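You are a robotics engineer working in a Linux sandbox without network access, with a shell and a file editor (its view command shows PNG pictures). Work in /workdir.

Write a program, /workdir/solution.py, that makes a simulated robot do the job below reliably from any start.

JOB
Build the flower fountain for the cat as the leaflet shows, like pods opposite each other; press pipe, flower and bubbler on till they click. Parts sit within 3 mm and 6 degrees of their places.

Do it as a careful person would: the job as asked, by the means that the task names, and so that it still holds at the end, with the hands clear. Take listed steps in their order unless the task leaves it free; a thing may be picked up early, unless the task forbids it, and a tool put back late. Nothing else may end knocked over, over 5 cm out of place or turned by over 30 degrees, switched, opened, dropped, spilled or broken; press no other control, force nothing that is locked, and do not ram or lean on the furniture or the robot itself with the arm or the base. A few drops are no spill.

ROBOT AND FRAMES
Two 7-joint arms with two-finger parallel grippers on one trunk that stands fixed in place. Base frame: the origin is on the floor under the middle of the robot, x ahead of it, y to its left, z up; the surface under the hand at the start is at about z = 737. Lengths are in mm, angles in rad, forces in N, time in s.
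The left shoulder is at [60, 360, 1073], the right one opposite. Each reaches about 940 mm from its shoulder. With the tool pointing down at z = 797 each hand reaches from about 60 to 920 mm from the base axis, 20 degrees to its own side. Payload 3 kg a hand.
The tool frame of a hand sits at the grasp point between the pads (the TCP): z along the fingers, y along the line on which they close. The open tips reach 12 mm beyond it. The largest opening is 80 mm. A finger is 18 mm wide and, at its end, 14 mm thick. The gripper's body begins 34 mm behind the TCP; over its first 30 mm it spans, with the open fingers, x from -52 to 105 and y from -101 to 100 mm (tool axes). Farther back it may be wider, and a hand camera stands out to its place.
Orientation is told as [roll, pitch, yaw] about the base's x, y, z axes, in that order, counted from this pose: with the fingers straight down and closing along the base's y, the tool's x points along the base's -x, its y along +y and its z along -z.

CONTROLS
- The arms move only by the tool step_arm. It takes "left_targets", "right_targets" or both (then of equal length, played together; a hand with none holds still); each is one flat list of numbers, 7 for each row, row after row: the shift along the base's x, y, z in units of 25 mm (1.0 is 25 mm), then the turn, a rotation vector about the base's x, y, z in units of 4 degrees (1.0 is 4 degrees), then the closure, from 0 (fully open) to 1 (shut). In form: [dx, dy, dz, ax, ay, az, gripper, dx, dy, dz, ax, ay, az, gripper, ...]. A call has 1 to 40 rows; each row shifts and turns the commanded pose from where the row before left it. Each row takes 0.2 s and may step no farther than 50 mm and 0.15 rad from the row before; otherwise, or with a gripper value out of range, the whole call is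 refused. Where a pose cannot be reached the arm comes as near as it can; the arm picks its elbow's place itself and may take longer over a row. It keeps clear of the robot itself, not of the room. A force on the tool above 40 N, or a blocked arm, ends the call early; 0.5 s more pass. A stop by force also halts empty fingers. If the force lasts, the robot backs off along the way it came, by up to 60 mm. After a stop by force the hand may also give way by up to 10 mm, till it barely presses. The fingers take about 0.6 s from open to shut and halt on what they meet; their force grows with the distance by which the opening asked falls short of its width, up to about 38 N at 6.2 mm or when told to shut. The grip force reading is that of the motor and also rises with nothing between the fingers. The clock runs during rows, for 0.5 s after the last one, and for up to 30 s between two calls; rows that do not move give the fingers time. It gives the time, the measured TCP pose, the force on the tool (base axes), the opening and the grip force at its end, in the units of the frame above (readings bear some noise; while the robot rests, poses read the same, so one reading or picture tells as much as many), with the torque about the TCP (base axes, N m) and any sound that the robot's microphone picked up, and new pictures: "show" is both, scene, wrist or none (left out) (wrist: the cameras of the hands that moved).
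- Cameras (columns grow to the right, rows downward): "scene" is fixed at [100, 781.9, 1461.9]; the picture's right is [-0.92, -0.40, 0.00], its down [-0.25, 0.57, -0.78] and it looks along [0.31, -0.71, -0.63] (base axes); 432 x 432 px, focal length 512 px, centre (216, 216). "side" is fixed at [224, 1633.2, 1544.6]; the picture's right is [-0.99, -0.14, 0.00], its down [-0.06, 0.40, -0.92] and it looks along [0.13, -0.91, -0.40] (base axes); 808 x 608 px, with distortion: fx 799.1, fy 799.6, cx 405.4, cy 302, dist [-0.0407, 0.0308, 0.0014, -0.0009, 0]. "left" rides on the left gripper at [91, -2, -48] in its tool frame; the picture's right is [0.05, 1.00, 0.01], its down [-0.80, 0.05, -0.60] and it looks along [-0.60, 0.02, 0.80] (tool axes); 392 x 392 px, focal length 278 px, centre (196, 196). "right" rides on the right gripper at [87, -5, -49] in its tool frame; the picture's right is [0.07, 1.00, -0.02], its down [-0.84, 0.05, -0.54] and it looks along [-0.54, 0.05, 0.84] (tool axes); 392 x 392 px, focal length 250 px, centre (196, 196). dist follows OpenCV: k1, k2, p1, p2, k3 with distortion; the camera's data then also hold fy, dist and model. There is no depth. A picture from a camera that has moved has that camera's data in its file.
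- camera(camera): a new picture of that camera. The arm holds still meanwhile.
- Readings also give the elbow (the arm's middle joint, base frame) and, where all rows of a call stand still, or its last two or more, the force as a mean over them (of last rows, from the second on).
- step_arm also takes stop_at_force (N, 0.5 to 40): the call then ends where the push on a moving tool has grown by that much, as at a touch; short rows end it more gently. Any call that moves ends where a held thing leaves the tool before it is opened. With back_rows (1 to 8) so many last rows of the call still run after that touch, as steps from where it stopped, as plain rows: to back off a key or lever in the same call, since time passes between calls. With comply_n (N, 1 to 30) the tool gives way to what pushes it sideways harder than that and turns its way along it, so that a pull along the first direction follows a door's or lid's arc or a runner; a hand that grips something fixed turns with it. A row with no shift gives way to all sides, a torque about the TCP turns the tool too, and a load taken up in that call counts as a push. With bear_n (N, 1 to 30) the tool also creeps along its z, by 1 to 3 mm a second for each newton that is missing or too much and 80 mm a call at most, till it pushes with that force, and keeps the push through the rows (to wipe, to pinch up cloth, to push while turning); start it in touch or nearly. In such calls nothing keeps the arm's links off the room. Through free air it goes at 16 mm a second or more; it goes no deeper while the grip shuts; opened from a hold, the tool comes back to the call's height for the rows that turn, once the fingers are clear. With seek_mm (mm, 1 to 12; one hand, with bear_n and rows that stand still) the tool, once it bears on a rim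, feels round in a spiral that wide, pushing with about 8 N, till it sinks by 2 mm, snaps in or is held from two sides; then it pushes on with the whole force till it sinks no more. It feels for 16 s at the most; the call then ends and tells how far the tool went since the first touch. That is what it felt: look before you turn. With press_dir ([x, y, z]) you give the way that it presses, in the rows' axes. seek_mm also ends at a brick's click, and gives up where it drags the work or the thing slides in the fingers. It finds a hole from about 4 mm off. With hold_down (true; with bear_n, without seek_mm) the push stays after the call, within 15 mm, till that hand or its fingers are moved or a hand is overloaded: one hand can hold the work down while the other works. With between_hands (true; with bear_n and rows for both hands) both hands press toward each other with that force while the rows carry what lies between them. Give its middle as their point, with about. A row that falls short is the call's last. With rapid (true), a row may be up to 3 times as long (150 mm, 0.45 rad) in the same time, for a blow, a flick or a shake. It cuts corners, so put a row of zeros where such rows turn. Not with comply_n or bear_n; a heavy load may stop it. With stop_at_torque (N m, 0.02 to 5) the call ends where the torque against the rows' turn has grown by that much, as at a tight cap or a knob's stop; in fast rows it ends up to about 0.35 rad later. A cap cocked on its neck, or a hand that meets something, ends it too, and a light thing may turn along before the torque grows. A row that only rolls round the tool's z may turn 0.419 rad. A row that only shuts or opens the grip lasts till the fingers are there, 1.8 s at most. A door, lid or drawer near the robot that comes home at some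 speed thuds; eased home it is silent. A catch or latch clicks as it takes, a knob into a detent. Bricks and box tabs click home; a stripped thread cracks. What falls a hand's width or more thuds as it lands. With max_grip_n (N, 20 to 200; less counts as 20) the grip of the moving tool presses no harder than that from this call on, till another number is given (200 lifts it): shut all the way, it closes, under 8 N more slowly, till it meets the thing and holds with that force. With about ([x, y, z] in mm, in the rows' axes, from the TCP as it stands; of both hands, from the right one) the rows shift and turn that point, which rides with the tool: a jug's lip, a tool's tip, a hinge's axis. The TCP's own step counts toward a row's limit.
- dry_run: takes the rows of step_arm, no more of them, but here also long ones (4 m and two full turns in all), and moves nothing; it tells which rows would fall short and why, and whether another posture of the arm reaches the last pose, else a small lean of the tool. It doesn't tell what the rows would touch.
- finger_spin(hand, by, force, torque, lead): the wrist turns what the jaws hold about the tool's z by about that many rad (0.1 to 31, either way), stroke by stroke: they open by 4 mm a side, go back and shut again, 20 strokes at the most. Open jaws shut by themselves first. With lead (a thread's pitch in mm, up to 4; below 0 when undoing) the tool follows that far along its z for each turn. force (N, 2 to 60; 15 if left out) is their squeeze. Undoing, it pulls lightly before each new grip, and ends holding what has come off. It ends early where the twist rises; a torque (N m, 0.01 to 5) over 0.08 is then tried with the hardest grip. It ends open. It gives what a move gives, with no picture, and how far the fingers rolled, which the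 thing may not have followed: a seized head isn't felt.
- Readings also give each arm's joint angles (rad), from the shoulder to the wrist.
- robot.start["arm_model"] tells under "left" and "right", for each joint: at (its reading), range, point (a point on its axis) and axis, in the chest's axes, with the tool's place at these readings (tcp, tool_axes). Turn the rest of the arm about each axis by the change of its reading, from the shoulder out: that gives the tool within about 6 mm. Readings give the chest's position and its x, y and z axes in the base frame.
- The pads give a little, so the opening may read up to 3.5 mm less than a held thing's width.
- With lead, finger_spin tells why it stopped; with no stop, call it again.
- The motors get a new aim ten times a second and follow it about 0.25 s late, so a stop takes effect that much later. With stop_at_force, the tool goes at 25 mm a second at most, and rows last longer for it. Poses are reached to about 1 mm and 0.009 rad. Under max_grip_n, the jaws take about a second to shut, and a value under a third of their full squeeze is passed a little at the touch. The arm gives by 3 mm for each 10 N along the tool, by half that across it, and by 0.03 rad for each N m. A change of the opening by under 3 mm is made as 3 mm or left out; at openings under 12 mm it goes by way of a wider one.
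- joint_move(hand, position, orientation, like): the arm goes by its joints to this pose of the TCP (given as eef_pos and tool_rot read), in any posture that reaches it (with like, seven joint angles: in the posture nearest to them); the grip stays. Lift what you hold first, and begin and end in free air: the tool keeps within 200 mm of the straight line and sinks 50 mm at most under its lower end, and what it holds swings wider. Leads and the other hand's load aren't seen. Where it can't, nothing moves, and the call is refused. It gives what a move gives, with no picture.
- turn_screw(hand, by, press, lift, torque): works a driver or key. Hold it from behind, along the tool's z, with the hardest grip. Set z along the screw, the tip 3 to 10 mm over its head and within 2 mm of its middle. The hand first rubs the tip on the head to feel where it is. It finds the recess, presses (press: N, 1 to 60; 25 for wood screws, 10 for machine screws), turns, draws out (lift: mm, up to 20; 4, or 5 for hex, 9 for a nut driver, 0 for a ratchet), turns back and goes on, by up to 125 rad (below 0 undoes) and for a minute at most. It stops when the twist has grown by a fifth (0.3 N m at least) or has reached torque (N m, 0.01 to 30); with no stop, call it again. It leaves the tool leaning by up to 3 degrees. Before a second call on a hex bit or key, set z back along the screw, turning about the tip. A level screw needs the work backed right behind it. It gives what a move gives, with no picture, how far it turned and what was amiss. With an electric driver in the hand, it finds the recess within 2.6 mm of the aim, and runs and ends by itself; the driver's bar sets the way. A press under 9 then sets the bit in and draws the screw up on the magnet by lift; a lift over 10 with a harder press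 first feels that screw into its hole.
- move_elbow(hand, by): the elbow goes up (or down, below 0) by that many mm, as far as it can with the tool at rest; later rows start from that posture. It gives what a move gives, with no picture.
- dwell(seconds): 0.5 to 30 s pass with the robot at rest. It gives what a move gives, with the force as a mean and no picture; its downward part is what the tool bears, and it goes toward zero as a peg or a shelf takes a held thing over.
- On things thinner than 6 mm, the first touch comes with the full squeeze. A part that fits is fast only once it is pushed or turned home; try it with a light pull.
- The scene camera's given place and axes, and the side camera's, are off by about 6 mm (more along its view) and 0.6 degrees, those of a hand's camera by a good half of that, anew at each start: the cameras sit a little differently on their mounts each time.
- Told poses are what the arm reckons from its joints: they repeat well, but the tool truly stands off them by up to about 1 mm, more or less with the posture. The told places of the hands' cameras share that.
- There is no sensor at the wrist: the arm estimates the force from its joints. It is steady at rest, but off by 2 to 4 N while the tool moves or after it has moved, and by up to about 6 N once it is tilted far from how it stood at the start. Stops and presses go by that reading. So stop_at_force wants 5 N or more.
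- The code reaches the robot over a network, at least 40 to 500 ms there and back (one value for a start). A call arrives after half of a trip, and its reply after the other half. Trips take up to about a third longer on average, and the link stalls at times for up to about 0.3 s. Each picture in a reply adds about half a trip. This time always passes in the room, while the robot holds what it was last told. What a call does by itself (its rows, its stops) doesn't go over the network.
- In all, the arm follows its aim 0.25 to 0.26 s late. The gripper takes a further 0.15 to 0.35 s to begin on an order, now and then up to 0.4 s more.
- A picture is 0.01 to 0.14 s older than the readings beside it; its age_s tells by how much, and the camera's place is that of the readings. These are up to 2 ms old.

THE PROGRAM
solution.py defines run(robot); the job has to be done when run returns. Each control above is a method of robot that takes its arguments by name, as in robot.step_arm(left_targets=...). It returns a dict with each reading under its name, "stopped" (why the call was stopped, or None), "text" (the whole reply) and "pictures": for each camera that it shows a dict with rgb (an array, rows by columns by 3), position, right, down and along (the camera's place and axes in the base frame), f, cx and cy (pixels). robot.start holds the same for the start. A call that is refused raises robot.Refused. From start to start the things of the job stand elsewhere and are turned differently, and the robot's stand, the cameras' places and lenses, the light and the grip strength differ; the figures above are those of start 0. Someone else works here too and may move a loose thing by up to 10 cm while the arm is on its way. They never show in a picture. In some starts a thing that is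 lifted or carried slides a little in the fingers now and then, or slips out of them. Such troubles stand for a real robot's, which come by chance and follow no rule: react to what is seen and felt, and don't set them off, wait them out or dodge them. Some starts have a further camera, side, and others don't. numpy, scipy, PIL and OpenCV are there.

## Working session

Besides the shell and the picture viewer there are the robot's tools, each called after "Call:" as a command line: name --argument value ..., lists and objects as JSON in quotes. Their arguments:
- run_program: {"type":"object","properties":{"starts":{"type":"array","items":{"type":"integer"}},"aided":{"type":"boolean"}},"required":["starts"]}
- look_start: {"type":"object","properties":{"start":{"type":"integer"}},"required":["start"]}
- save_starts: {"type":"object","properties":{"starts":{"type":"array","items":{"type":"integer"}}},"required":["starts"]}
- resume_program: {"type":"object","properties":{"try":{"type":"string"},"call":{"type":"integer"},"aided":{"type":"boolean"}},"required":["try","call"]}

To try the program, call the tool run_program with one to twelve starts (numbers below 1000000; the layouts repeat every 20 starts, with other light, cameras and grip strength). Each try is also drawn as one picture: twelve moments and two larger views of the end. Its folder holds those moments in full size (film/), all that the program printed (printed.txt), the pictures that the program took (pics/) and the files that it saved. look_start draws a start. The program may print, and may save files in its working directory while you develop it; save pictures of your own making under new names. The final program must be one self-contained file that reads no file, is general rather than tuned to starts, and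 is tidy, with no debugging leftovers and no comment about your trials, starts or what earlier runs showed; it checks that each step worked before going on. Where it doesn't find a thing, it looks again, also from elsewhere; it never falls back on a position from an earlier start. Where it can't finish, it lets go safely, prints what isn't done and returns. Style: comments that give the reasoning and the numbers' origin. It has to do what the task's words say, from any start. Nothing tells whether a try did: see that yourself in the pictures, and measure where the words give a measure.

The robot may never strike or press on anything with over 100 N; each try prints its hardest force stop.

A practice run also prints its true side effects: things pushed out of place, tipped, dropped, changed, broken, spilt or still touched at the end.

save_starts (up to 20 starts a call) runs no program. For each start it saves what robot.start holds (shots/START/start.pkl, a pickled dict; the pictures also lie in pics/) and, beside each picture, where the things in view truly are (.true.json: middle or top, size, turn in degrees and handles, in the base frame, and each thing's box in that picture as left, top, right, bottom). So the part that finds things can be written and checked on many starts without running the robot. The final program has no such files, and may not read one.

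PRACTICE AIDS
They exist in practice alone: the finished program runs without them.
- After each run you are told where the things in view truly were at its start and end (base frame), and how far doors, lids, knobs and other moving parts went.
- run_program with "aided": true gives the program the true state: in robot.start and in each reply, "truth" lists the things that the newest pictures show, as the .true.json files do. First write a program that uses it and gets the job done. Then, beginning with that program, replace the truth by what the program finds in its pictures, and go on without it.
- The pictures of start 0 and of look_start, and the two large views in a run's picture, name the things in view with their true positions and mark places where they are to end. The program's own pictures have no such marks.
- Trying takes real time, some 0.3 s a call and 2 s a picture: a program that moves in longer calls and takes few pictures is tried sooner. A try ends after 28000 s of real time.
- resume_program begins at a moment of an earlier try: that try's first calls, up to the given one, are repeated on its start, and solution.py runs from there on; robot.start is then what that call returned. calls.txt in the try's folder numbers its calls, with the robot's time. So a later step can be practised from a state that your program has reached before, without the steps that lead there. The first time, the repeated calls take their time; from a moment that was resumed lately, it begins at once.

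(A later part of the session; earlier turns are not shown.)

```bash
cd /workdir && tail -c +29001 src/50_job.py
```

```text
tance(thing):
            return min(arm.distance(thing.foot) for arm in self.arms)

        def gap(thing):
            return math.dist(thing.middle[:2], first.middle[:2]) - thing.kind.radius - first.kind.radius

        # At the table's height an arm reaches out 795 mm with the fingers down, and 885 mm with them leant.
        yield [plan for part in parts for plan in plans(bench, self.arms, part)]
        if self.tried and first.level and distance(top) > 750:      # then the seat is the trouble
            yield pulls(bench, self.arms, top)
        yield [plan for part in parts for plan in plans(bench, self.arms, part, makeshift=True)]
        bowl = min([top] + [thing for thing in bench.loose if thing.kind in BOWLS and thing.level], key=gap)
        if distance(first) > 750 and (bowl is first or distance(first) < 885 and gap(bowl) < 130):
            yield pulls(bench, self.arms, bowl)     # a leant hand needs that much room before a part
        neighbour = min((thing for thing in bench.loose if thing not in parts), key=gap, default=None)
        if neighbour and gap(neighbour) < 45:       # about the room that an open finger takes
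            yield plans(bench, self.arms, neighbour, makeshift=True)

    def choose(self, parts):
        """The best plan for one of these parts, but rather not one that has been tried."""
        def merit(plan):
            return plan.cost + sum(2 * (plan.arm is old.arm) * (
                np.allclose(plan.hold[:3, :3], old.hold[:3, :3], atol=0.2) + 0.5) for old in self.tried)

        for found in self.options(parts):
            if found:
                return min(found, key=merit)
        self.bench.mirages += parts
        raise Setback(f"no hand can get at the {parts[0].kind.name}")

    def try_step(self):
        """Builds the next part in, or brings it nearer to that."""
        bench, kind = self.bench, self.bench.steps_left[0]
        parts = [thing for thing in bench.loose if thing.kind is kind]
        if not parts:
            raise Setback(f"no {kind.name} is to be seen")
        nearest = min(parts, key=lambda part: math.dist(part.foot, bench.seat().foot))
        if math.dist(nearest.foot, bench.seat().foot) < 3 and nearest.tilt < 6 * DEG and not kind.clicks:
            bench.loose.remove(nearest)     # it has fallen into its seat
            bench.fountain.append(nearest)
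            return
        if math.dist(nearest.foot[:2], bench.guide.foot[:2]) < BASIN.radius:     # it is in the way there
            parts = [nearest]
        self.carry_out(self.choose(parts))

    def carry_out(self, plan):
        """Measures the fountain first if the part is to go in: a load would block the view."""
        bench, arm, kind = self.bench, plan.arm, plan.part.kind
        self.tried.append(plan)
        self.make_room_for(arm)
        if plan.turn is not None:
            point = bench.fountain[0].foot + UP * min(kind.entry, 110)
            like = stance_for(plan.hold, bench.seat(plan.turn).pose)
            bench.sight_fountain(self.look(arm, point, 170 if kind.entry < 110 else 140, like))
        if not self.reach_for(plan):
            self.tried.pop()
        elif plan.pull is not None:
            self.draw_nearer(plan)
        elif plan.turn is None:
            self.pick_up(plan)
            self.set_down(arm)
        else:
            self.pick_up(plan)
            self.insert(arm, bench.seat(plan.turn))
            if not kind.clicks:
                self.confirm(arm)

    def free_hands(self):
        for arm in self.arms:
            if arm.held:
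                self.set_down(arm)

    def build(self):
        """Works through the leaflet; after a setback it frees the hands and looks at everything anew."""
        bench, tries, stale = self.bench, 0, True
        while bench.steps_left and tries < self.TRIES:
            left = len(bench.steps_left)
            try:
                if stale:
                    self.free_hands()
                    self.take_stock()
                stale = False
                self.try_step()
            except Setback as setback:
                print(f"Looking again: {setback}.")
                if setback.upset:
                    bench.note_upset(setback.upset)
                elif tries and bench.fountain and bench.steps_left[0] not in bench.upset:
                    bench.note_upset(bench.seat())      # a plain look did not help
                stale = True
            tries += 1
            if len(bench.steps_left) < left:
                tries, self.tried = 0, []

    def finish(self):
        """Leaves the hands empty and clear, and tells how far the job got."""
        for arm in self.arms:
            try:
                if arm.held:        # lowered till it rests on something, it can't fall
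                    arm.feel_down(self.bench.table)
                    arm.let_go(arm.width + WIDE)
                self.withdraw(arm)
                self.park(arm)
            except Setback as setback:
                print(f"The {arm.name} hand stays where it is: {setback}.")
        if self.bench.steps_left:
            print("Not built in:", ", ".join(kind.name for kind in self.bench.steps_left))
        else:
            print("The fountain is built.")


def run(robot):
    builder = Builder(robot)
    try:
        builder.build()
    except Exception as error:      # whatever it is, the hands are to end empty and clear
        print(f"Stopped: {error!r}")
    builder.finish()
```

Call:
run_program --starts '[1000,1001,1002,1003,1004,1005,1006,1007,1008,1009]'

```text
start 1000: the program ran to its end; ended at 958 s after 518 calls; force stops 0; side effects: none; picture: runs/042_start1000/film.png
truly, at the start (base frame, mm): fountain pump middle [569.0, 82.0, 763.0], turned -14.0 degrees; pump foam block middle [385.0, 265.0, 756.0], turned 128.0 degrees; pump foam block middle [577.0, -257.0, 756.0], turned -4.0 degrees; filter carrier middle [665.0, -385.0, 759.0], turned 170.0 degrees; charcoal pod middle [448.0, 143.0, 753.0], turned 103.0 degrees; resin pod middle [392.0, -147.0, 753.0], turned 72.0 degrees; charcoal pod middle [519.0, -245.0, 753.0], turned 61.0 degrees; resin pod middle [368.0, 13.0, 753.0], turned 113.0 degrees; drinking dish middle [648.0, 243.0, 757.0], turned 75.0 degrees; leaf collar middle [380.0, 94.0, 750.0], turned -15.0 degrees; riser pipe middle [501.0, -427.0, 798.0], turned -88.0 degrees; flower spout middle [388.0, -421.0, 753.0], turned -15.0 degrees; spout bubbler middle [453.0, 432.0, 752.0], turned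 175.0 degrees; fountain basin middle [536.0, -100.0, 768.0], turned -52.0 degrees
truly, at the end (base frame, mm): fountain pump middle [536.0, -100.0, 769.0], turned -53.0 degrees; pump foam block middle [513.0, -71.0, 762.0], turned 129.0 degrees; pump foam block middle [558.0, -129.0, 762.0], turned -52.0 degrees; filter carrier middle [536.0, -100.0, 804.0], turned -143.0 degrees; charcoal pod middle [543.0, -52.0, 808.0], turned 81.0 degrees; resin pod middle [584.0, -106.0, 808.0], turned 65.0 degrees; charcoal pod middle [529.0, -147.0, 808.0], turned -154.0 degrees; resin pod middle [488.0, -93.0, 808.0], turned 104.0 degrees; drinking dish middle [537.0, -100.0, 829.0], turned 52.0 degrees; leaf collar middle [539.0, -101.0, 852.0], turned -19.0 degrees; riser pipe middle [536.0, -100.0, 826.0], turned -51.0 degrees; flower spout middle [536.0, -100.0, 875.0], turned 38.0 degrees; spout bubbler middle [536.0, -100.0, 889.0], turned 126.0 degrees
The fountain is built.

start 1001: the program ran to its end; ended at 757 s after 505 calls; force stops 0; side effects: none; picture: runs/042_start1001/film.png
truly, at the start (base frame, mm): fountain pump middle [373.0, 26.0, 762.0], turned 25.0 degrees; pump foam block middle [352.0, -177.0, 755.0], turned -52.0 degrees; pump foam block middle [412.0, 360.0, 755.0], turned 27.0 degrees; filter carrier middle [620.0, -188.0, 758.0], turned -3.0 degrees; charcoal pod middle [368.0, 435.0, 752.0], turned 179.0 degrees; resin pod middle [454.0, -109.0, 752.0], turned -123.0 degrees; charcoal pod middle [392.0, 196.0, 752.0], turned -57.0 degrees; resin pod middle [366.0, -290.0, 752.0], turned -78.0 degrees; drinking dish middle [530.0, 235.0, 756.0], turned -166.0 degrees; leaf collar middle [565.0, 393.0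, 750.0], turned 80.0 degrees; riser pipe middle [558.0, -327.0, 797.0], turned -88.0 degrees; flower spout middle [424.0, -236.0, 752.0], turned -145.0 degrees; spout bubbler middle [334.0, 160.0, 752.0], turned 20.0 degrees; fountain basin middle [531.0, 22.0, 768.0], turned -128.0 degrees; fountain leaflet middle [823.0, -62.0, 874.0], turned -89.0 degrees
truly, at the end (base frame, mm): fountain pump middle [531.0, 22.0, 768.0], turned 52.0 degrees; pump foam block middle [508.0, -7.0, 762.0], turned -128.0 degrees; pump foam block middle [553.0, 51.0, 762.0], turned 52.0 degrees; filter carrier middle [531.0, 22.0, 803.0], turned 52.0 degrees; charcoal pod middle [536.0, -26.0, 807.0], turned 126.0 degrees; resin pod middle [484.0, 16.0, 807.0], turned -1.0 degrees; charcoal pod middle [525.0, 69.0, 807.0], turned -64.0 degrees; resin pod middle [579.0, 27.0, 807.0], turned -56.0 degrees; drinking dish middle [532.0, 22.0, 828.0], turned 172.0 degrees; leaf collar middle [533.0, 24.0, 852.0], turned 54.0 degrees; riser pipe middle [531.0, 22.0, 826.0], turned -51.0 degrees; flower spout middle [531.0, 22.0, 875.0], turned -128.0 degrees; spout bubbler middle [531.0, 22.0, 889.0], turned 28.0 degrees
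The fountain is built.

start 1002: the program ran to its end; ended at 897 s after 602 calls; force stops 0; side effects: none; picture: runs/042_start1002/film.png
truly, at the start (base frame, mm): fountain pump middle [382.0, -206.0, 767.0], turned -160.0 degrees; pump foam block middle [378.0, 111.0, 760.0], turned 176.0 degrees; pump foam block middle [727.0, -135.0, 760.0], turned -38.0 degrees; filter carrier middle [618.0, 94.0, 763.0], turned -32.0 degrees; charcoal pod middle [411.0, 244.0, 757.0], turned -88.0 degrees; resin pod middle [481.0, 87.0, 757.0], turned 168.0 degrees; charcoal pod middle [502.0, -544.0, 757.0], turned 100.0 degrees; resin pod middle [383.0, -123.0, 757.0], turned -156.0 degrees; drinking dish middle [568.0, -359.0, 761.0], turned -82.0 degrees; leaf collar middle [397.0, -423.0, 755.0], turned 91.0 degrees; riser pipe middle [523.0, -480.0, 802.0], turned -96.0 degrees; flower spout middle [544.0, 287.0, 757.0], turned -99.0 degrees; spout bubbler middle [449.0, -136.0, 757.0], turned 85.0 degrees; fountain basin middle [584.0, -110.0, 772.0], turned -90.0 degrees
truly, at the end (base frame, mm): fountain pump middle [583.0, -111.0, 773.0], turned -90.0 degrees; pump foam block middle [583.0, -74.0, 766.0], turned 89.0 degrees; pump foam block middle [583.0, -147.0, 766.0], turned 90.0 degrees; filter carrier middle [583.0, -111.0, 808.0], turned -90.0 degrees; charcoal pod middle [549.0, -78.0, 812.0], turned -118.0 degrees; resin pod middle [617.0, -76.0, 812.0], turned 152.0 degrees; charcoal pod middle [618.0, -145.0, 812.0], turned 145.0 degrees; resin pod middle [549.0, -144.0, 812.0], turned -156.0 degrees; drinking dish middle [583.0, -112.0, 833.0], turned -60.0 degrees; leaf collar middle [582.0, -110.0, 857.0], turned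 125.0 degrees; riser pipe middle [583.0, -111.0, 830.0], turned -50.0 degrees; flower spout middle [583.0, -111.0, 880.0], turned -135.0 degrees; spout bubbler middle [583.0, -111.0, 893.0], turned 100.0 degrees
Looking again: the pump is not where it was.
The fountain is built.

start 1003: the program ran to its end; ended at 810 s after 507 calls; force stops 0; side effects: none; picture: runs/042_start1003/film.png
truly, at the start (base frame, mm): fountain pump middle [473.0, -92.0, 763.0], turned -89.0 degrees; pump foam block middle [478.0, -297.0, 756.0], turned 165.0 degrees; pump foam block middle [457.0, -392.0, 756.0], turned 84.0 degrees; filter carrier middle [591.0, 144.0, 759.0], turned -131.0 degrees; charcoal pod middle [438.0, -6.0, 753.0], turned -102.0 degrees; resin pod middle [426.0, 110.0, 753.0], turned -6.0 degrees; charcoal pod middle [400.0, 165.0, 753.0], turned 15.0 degrees; resin pod middle [601.0, 307.0, 753.0], turned 17.0 degrees; drinking dish middle [648.0, -313.0, 757.0], turned -104.0 degrees; leaf collar middle [533.0, -482.0, 751.0], turned -175.0 degrees; riser pipe middle [587.0, -463.0, 798.0], turned -90.0 degrees; flower spout middle [430.0, -197.0, 753.0], turned -37.0 degrees; spout bubbler middle [419.0, -64.0, 753.0], turned 92.0 degrees; fountain basin middle [644.0, -84.0, 769.0], turned -118.0 degrees; fountain leaflet middle [893.0, -65.0, 875.0], turned -86.0 degrees
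truly, at the end (base frame, mm): fountain pump middle [644.0, -84.0, 770.0], turned -118.0 degrees; pump foam block middle [661.0, -51.0, 763.0], turned -118.0 degrees; pump foam block middle [627.0, -116.0, 763.0], turned 62.0 degrees; filter carrier middle [645.0, -83.0, 804.0], turned -118.0 degrees; charcoal pod middle [690.0, -69.0, 808.0], turned -130.0 degrees; resin pod middle [631.0, -36.0, 808.0], turned -19.0 degrees; charcoal pod middle [599.0, -96.0, 808.0], turned 2.0 degrees; resin pod middle [659.0, -129.0, 808.0], turned -26.0 degrees; drinking dish middle [645.0, -83.0, 829.0], turned -89.0 degrees; leaf collar middle [644.0, -85.0, 853.0], turned -117.0 degrees; riser pipe middle [644.0, -83.0, 827.0], turned -60.0 degrees; flower spout middle [644.0, -83.0, 876.0], turned -28.0 degrees; spout bubbler middle [644.0, -83.0, 890.0], turned 79.0 degrees
The fountain is built.

start 1004: the program ran to its end; ended at 762 s after 521 calls; force stops 0; side effects: none; picture: runs/042_start1004/film.png
truly, at the start (base frame, mm): fountain pump middle [544.0, 262.0, 751.0], turned -40.0 degrees; pump foam block middle [367.0, -106.0, 744.0], turned 171.0 degrees; pump foam block middle [409.0, -352.0, 744.0], turned 93.0 degrees; filter carrier middle [609.0, 80.0, 747.0], turned -175.0 degrees; charcoal pod middle [429.0, -582.0, 741.0], turned 104.0 degrees; resin pod middle [463.0, -465.0, 741.0], turned -95.0 degrees; charcoal pod middle [405.0, -276.0, 741.0], turned 28.0 degrees; resin pod middle [411.0, -500.0, 741.0], turned -131.0 degrees; drinking dish middle [614.0, -388.0, 745.0], turned -109.0 degrees; leaf collar middle [346.0, -180.0, 739.0], turned 61.0 degrees; riser pipe middle [544.0, -524.0, 786.0], turned -83.0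 degrees; flower spout middle [445.0, 33.0, 741.0], turned -9.0 degrees; spout bubbler middle [383.0, 176.0, 741.0], turned -171.0 degrees; fountain basin middle [604.0, -118.0, 756.0], turned -81.0 degrees; fountain leaflet middle [878.0, -173.0, 863.0], turned -97.0 degrees
truly, at the end (base frame, mm): fountain pump middle [604.0, -119.0, 757.0], turned -81.0 degrees; pump foam block middle [610.0, -154.0, 750.0], turned 99.0 degrees; pump foam block middle [599.0, -82.0, 750.0], turned 99.0 degrees; filter carrier middle [604.0, -119.0, 792.0], turned 8.0 degrees; charcoal pod middle [633.0, -81.0, 796.0], turned 158.0 degrees; resin pod middle [643.0, -147.0, 796.0], turned -116.0 degrees; charcoal pod middle [576.0, -158.0, 796.0], turned 36.0 degrees; resin pod middle [565.0, -91.0, 796.0], turned -73.0 degrees; drinking dish middle [605.0, -119.0, 817.0], turned -82.0 degrees; leaf collar middle [606.0, -117.0, 841.0], turned 62.0 degrees; riser pipe middle [604.0, -119.0, 814.0], turned -45.0 degrees; flower spout middle [604.0, -119.0, 863.0], turned -37.0 degrees; spout bubbler middle [604.0, -119.0, 877.0], turned 179.0 degrees
The fountain is built.

start 1005: the program ran to its end; ended at 1078 s after 596 calls; force stops 0; side effects: none; picture: runs/042_start1005/film.png
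truly, at the start (base frame, mm): fountain pump middle [645.0, -297.0, 756.0], turned -49.0 degrees; pump foam block middle [541.0, -44.0, 749.0], turned 35.0 degrees; pump foam block middle [498.0, -7.0, 749.0], turned 6.0 degrees; filter carrier middle [770.0, 286.0, 752.0], turned 21.0 degrees; charcoal pod middle [553.0, -469.0, 746.0], turned -124.0 degrees; resin pod middle [525.0, 312.0, 746.0], turned 32.0 degrees; charcoal pod middle [614.0, 80.0, 746.0], turned 15.0 degrees; resin pod middle [516.0, -405.0, 746.0], turned 109.0 degrees; drinking dish middle [780.0, -279.0, 750.0], turned 166.0 degrees; leaf collar middle [700.0, 111.0, 744.0], turned 125.0 degrees; riser pipe middle [678.0, -425.0, 791.0], turned -92.0 degrees; flower spout middle [576.0, 6.0, 746.0], turned 5.0 degrees; spout bubbler middle [579.0, -144.0, 746.0], turned -109.0 degrees; fountain basin middle [749.0, -72.0, 761.0], turned -133.0 degrees
truly, at the end (base frame, mm): fountain pump middle [749.0, -73.0, 762.0], turned 46.0 degrees; pump foam block middle [724.0, -99.0, 755.0], turned 47.0 degrees; pump foam block middle [775.0, -45.0, 755.0], turned 47.0 degrees; filter carrier middle [748.0, -73.0, 797.0], turned 46.0 degrees; charcoal pod middle [797.0, -71.0, 801.0], turned -93.0 degrees; resin pod middle [749.0, -121.0, 801.0], turned 59.0 degrees; charcoal pod middle [700.0, -73.0, 801.0], turned 1.0 degrees; resin pod middle [748.0, -25.0, 801.0], turned 140.0 degrees; drinking dish middle [749.0, -72.0, 822.0], turned -179.0 degrees; leaf collar middle [748.0, -71.0, 846.0], turned 119.0 degrees; riser pipe middle [749.0, -73.0, 819.0], turned -61.0 degrees; flower spout middle [749.0, -73.0, 868.0], turned 1.0 degrees; spout bubbler middle [749.0, -73.0, 882.0],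 turned -108.0 degrees
Looking again: the filter carrier slipped out of the fingers.
The fountain is built.

start 1006: the program ran to its end; ended at 921 s after 499 calls; force stops 0; side effects: none; picture: runs/042_start1006/film.png
truly, at the start (base frame, mm): fountain pump middle [332.0, 424.0, 754.0], turned 148.0 degrees; pump foam block middle [471.0, 110.0, 747.0], turned -153.0 degrees; pump foam block middle [399.0, 610.0, 747.0], turned -34.0 degrees; filter carrier middle [669.0, -2.0, 750.0], turned 112.0 degrees; charcoal pod middle [452.0, 29.0, 744.0], turned 90.0 degrees; resin pod middle [529.0, -39.0, 744.0], turned 25.0 degrees; charcoal pod middle [395.0, 205.0, 744.0], turned 105.0 degrees; resin pod middle [570.0, -167.0, 744.0], turned -100.0 degrees; drinking dish middle [549.0, 529.0, 748.0], turned 120.0 degrees; leaf collar middle [368.0, 293.0, 741.0], turned -63.0 degrees; riser pipe middle [660.0, -126.0, 789.0], turned -84.0 degrees; flower spout middle [468.0, 349.0, 744.0], turned 123.0 degrees; spout bubbler middle [463.0, -143.0, 744.0], turned -6.0 degrees; fountain basin middle [564.0, 200.0, 759.0], turned -43.0 degrees
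truly, at the end (base frame, mm): fountain pump middle [564.0, 200.0, 760.0], turned 136.0 degrees; pump foam block middle [591.0, 176.0, 753.0], turned 136.0 degrees; pump foam block middle [538.0, 226.0, 753.0], turned -43.0 degrees; filter carrier middle [564.0, 200.0, 795.0], turned 137.0 degrees; charcoal pod middle [563.0, 248.0, 799.0], turned 136.0 degrees; resin pod middle [515.0, 198.0, 799.0], turned 41.0 degrees; charcoal pod middle [565.0, 152.0, 799.0], turned 62.0 degrees; resin pod middle [611.0, 201.0, 799.0], turned -68.0 degrees; drinking dish middle [565.0, 200.0, 820.0], turned 77.0 degrees; leaf collar middle [565.0, 197.0, 843.0], turned -80.0 degrees; riser pipe middle [564.0, 200.0, 817.0], turned -54.0 degrees; flower spout middle [564.0, 200.0, 866.0], turned 91.0 degrees; spout bubbler middle [564.0, 200.0, 880.0], turned 26.0 degrees
The fountain is built.

start 1007: the program ran to its end; ended at 914 s after 581 calls; force stops 0; side effects: none; picture: runs/042_start1007/film.png
truly, at the start (base frame, mm): fountain pump middle [464.0, 6.0, 767.0], turned -72.0 degrees; pump foam block middle [442.0, 352.0, 760.0], turned 16.0 degrees; pump foam block middle [519.0, -189.0, 760.0], turned -45.0 degrees; filter carrier middle [687.0, 189.0, 763.0], turned 44.0 degrees; charcoal pod middle [876.0, -311.0, 757.0], turned -116.0 degrees; resin pod middle [480.0, -152.0, 757.0], turned -97.0 degrees; charcoal pod middle [531.0, -370.0, 757.0], turned -27.0 degrees; resin pod middle [514.0, 85.0, 757.0], turned 106.0 degrees; drinking dish middle [721.0, -291.0, 761.0], turned -83.0 degrees; leaf collar middle [562.0, 374.0, 754.0], turned -25.0 degrees; riser pipe middle [729.0, -444.0, 802.0], turned -82.0 degrees;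 flower spout middle [751.0, 27.0, 757.0], turned 26.0 degrees; spout bubbler middle [476.0, 143.0, 757.0], turned -42.0 degrees; fountain basin middle [643.0, -66.0, 772.0], turned -124.0 degrees
truly, at the end (base frame, mm): fountain pump middle [643.0, -67.0, 773.0], turned -124.0 degrees; pump foam block middle [622.0, -97.0, 766.0], turned -124.0 degrees; pump foam block middle [664.0, -35.0, 766.0], turned 57.0 degrees; filter carrier middle [643.0, -66.0, 808.0], turned 57.0 degrees; charcoal pod middle [653.0, -113.0, 812.0], turned -22.0 degrees; resin pod middle [690.0, -56.0, 812.0], turned -100.0 degrees; charcoal pod middle [634.0, -19.0, 812.0], turned 15.0 degrees; resin pod middle [596.0, -75.0, 812.0], turned 104.0 degrees; drinking dish middle [643.0, -67.0, 833.0], turned -63.0 degrees; leaf collar middle [643.0, -69.0, 856.0], turned -87.0 degrees; riser pipe middle [643.0, -67.0, 830.0], turned -54.0 degrees; flower spout middle [643.0, -67.0, 879.0], turned 12.0 degrees; spout bubbler middle [643.0, -67.0, 893.0], turned -45.0 degrees
Looking again: the leaf collar slipped out of the fingers.
The fountain is built.

start 1008: the program ran to its end; ended at 1021 s after 553 calls; force stops 0; side effects: none; picture: runs/042_start1008/film.png
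truly, at the start (base frame, mm): fountain pump middle [524.0, 55.0, 762.0], turned -173.0 degrees; pump foam block middle [548.0, 10.0, 755.0], turned 128.0 degrees; pump foam block middle [443.0, 125.0, 755.0], turned -70.0 degrees; filter carrier middle [752.0, -182.0, 758.0], turned -92.0 degrees; charcoal pod middle [494.0, 175.0, 752.0], turned 126.0 degrees; resin pod middle [516.0, 362.0, 752.0], turned 145.0 degrees; charcoal pod middle [701.0, 240.0, 752.0], turned -92.0 degrees; resin pod middle [902.0, -272.0, 752.0], turned -26.0 degrees; drinking dish middle [518.0, 498.0, 756.0], turned -87.0 degrees; leaf collar middle [594.0, -139.0, 749.0], turned 21.0 degrees; riser pipe middle [739.0, -307.0, 797.0], turned -92.0 degrees; flower spout middle [604.0, 287.0, 752.0], turned -61.0 degrees; spout bubbler middle [529.0, -69.0, 751.0], turned -67.0 degrees; fountain basin middle [726.0, 69.0, 767.0], turned -40.0 degrees
truly, at the end (base frame, mm): fountain pump middle [726.0, 69.0, 768.0], turned 140.0 degrees; pump foam block middle [754.0, 45.0, 761.0], turned 140.0 degrees; pump foam block middle [698.0, 94.0, 761.0], turned -41.0 degrees; filter carrier middle [726.0, 69.0, 803.0], turned 139.0 degrees; charcoal pod middle [722.0, 116.0, 807.0], turned 131.0 degrees; resin pod middle [774.0, 72.0, 807.0], turned 119.0 degrees; charcoal pod middle [730.0, 22.0, 807.0], turned -118.0 degrees; resin pod middle [678.0, 64.0, 807.0], turned -22.0 degrees; drinking dish middle [727.0, 68.0, 828.0], turned -131.0 degrees; leaf collar middle [728.0, 69.0, 851.0], turned 31.0 degrees; riser pipe middle [726.0, 69.0, 825.0], turned -57.0 degrees; flower spout middle [726.0, 69.0, 874.0], turned -86.0 degrees; spout bubbler middle [726.0, 69.0, 888.0],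 turned -48.0 degrees
Looking again: the charcoal pod is not where it was.
The fountain is built.

start 1009: the program ran to its end; ended at 830 s after 514 calls; force stops 0; side effects: none; picture: runs/042_start1009/film.png
truly, at the start (base frame, mm): fountain pump middle [520.0, -13.0, 763.0], turned -87.0 degrees; pump foam block middle [622.0, 235.0, 756.0], turned -10.0 degrees; pump foam block middle [679.0, 292.0, 756.0], turned 169.0 degrees; filter carrier middle [797.0, 85.0, 759.0], turned 141.0 degrees; charcoal pod middle [507.0, 112.0, 753.0], turned -40.0 degrees; resin pod middle [421.0, -280.0, 753.0], turned 103.0 degrees; charcoal pod middle [582.0, 25.0, 753.0], turned -22.0 degrees; resin pod middle [526.0, 245.0, 753.0], turned 134.0 degrees; drinking dish middle [576.0, -316.0, 757.0], turned 83.0 degrees; leaf collar middle [457.0, -39.0, 751.0], turned -64.0 degrees; riser pipe middle [537.0, -470.0, 798.0], turned -104.0 degrees; flower spout middle [383.0, -469.0, 753.0], turned 177.0 degrees; spout bubbler middle [499.0, -145.0, 753.0], turned -60.0 degrees; fountain basin middle [688.0, -94.0, 769.0], turned -67.0 degrees
truly, at the end (base frame, mm): fountain pump middle [688.0, -93.0, 769.0], turned -67.0 degrees; pump foam block middle [703.0, -128.0, 763.0], turned -66.0 degrees; pump foam block middle [672.0, -60.0, 763.0], turned 113.0 degrees; filter carrier middle [688.0, -93.0, 804.0], turned 113.0 degrees; charcoal pod middle [732.0, -110.0, 808.0], turned -77.0 degrees; resin pod middle [705.0, -49.0, 808.0], turned 126.0 degrees; charcoal pod middle [643.0, -75.0, 808.0], turned -133.0 degrees; resin pod middle [670.0, -138.0, 808.0], turned 112.0 degrees; drinking dish middle [688.0, -93.0, 829.0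], turned 98.0 degrees; leaf collar middle [689.0, -95.0, 853.0], turned -66.0 degrees; riser pipe middle [688.0, -93.0, 827.0], turned -66.0 degrees; flower spout middle [688.0, -93.0, 876.0], turned -157.0 degrees; spout bubbler middle [688.0, -93.0, 890.0], turned -67.0 degrees
The fountain is built.
```

View /workdir/runs/042_start1005/film.png

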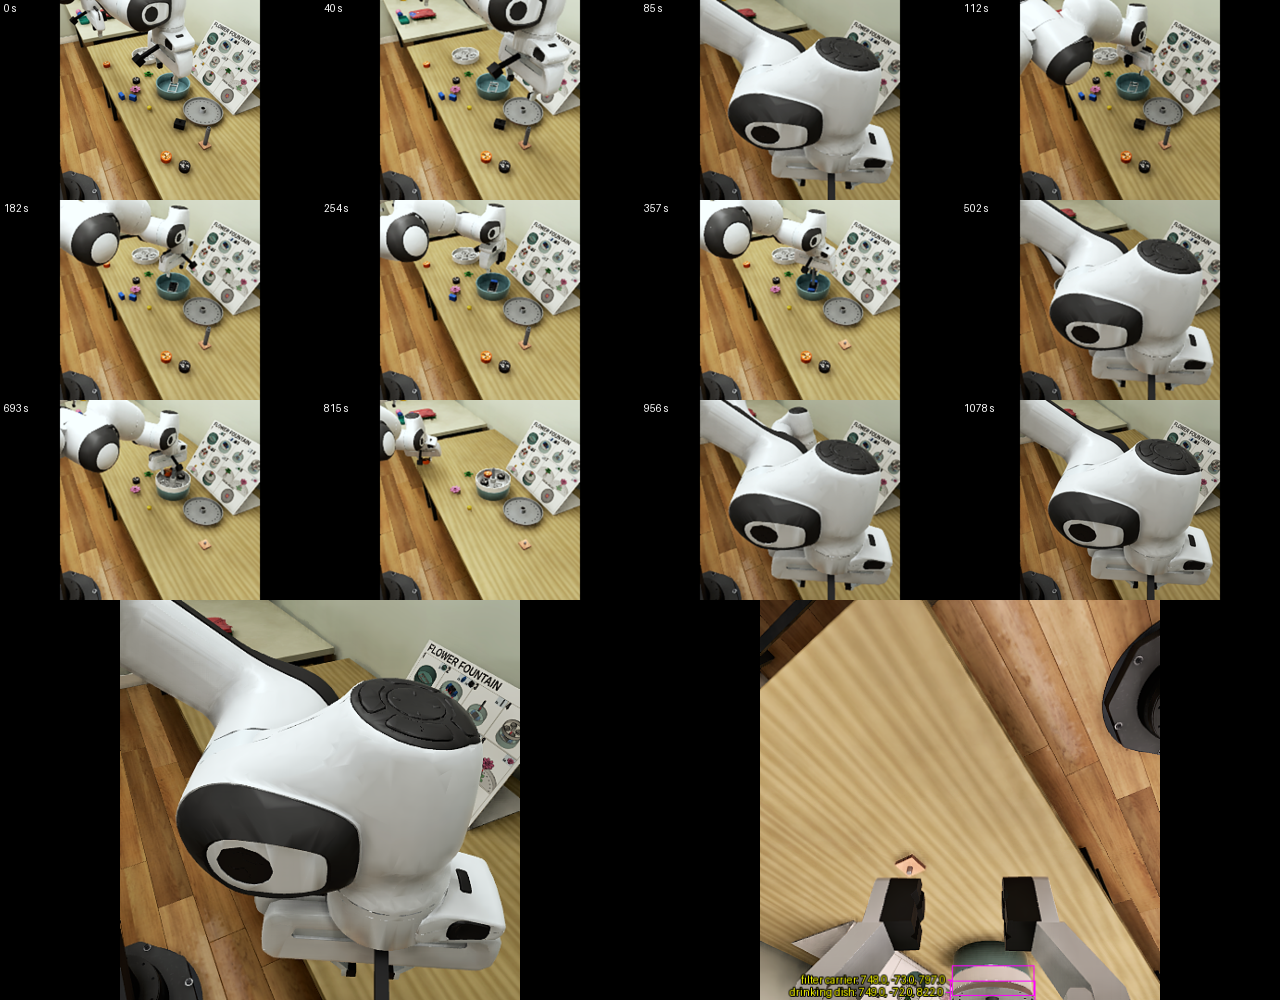

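```bash
cd /workdir && ls runs/042_start1005 && cat runs/042_start1005/printed.txt && head -c 600 runs/042_start1005/calls.txt; grep -il "heard" runs/042_start1005/* 2>/dev/null
```

```text
calls.txt
film
film.png
pics
printed.txt
solution.py
Looking again: the filter carrier slipped out of the fingers.
The fountain is built.
1 1.1 s step_arm
2 1.4 s dry_run
3 4.0 s step_arm
4 5.0 s step_arm
5 5.3 s dry_run
6 7.7 s step_arm
7 8.1 s dry_run
8 9.9 s step_arm
9 10.3 s camera
10 10.8 s dry_run
11 13.9 s step_arm
12 14.3 s camera
13 14.8 s dry_run
14 17.2 s step_arm
15 17.5 s camera
16 18.0 s dry_run
17 21.3 s step_arm
18 21.6 s camera
19 22.1 s dry_run
20 23.9 s step_arm
21 24.2 s camera
22 24.8 s dry_run
23 28.0 s step_arm
24 28.4 s camera
25 28.9 s dry_run
26 31.3 s step_arm
27 31.6 s camera
28 32.1 s dry_run
29 35.2 s step_arm
30 35.5 s camera
31 39.7 s dry_run
32 43.1 s step_arm
33 43.6 s dry_run
34 48.3 s step_armruns/042_start1005/solution.py
```

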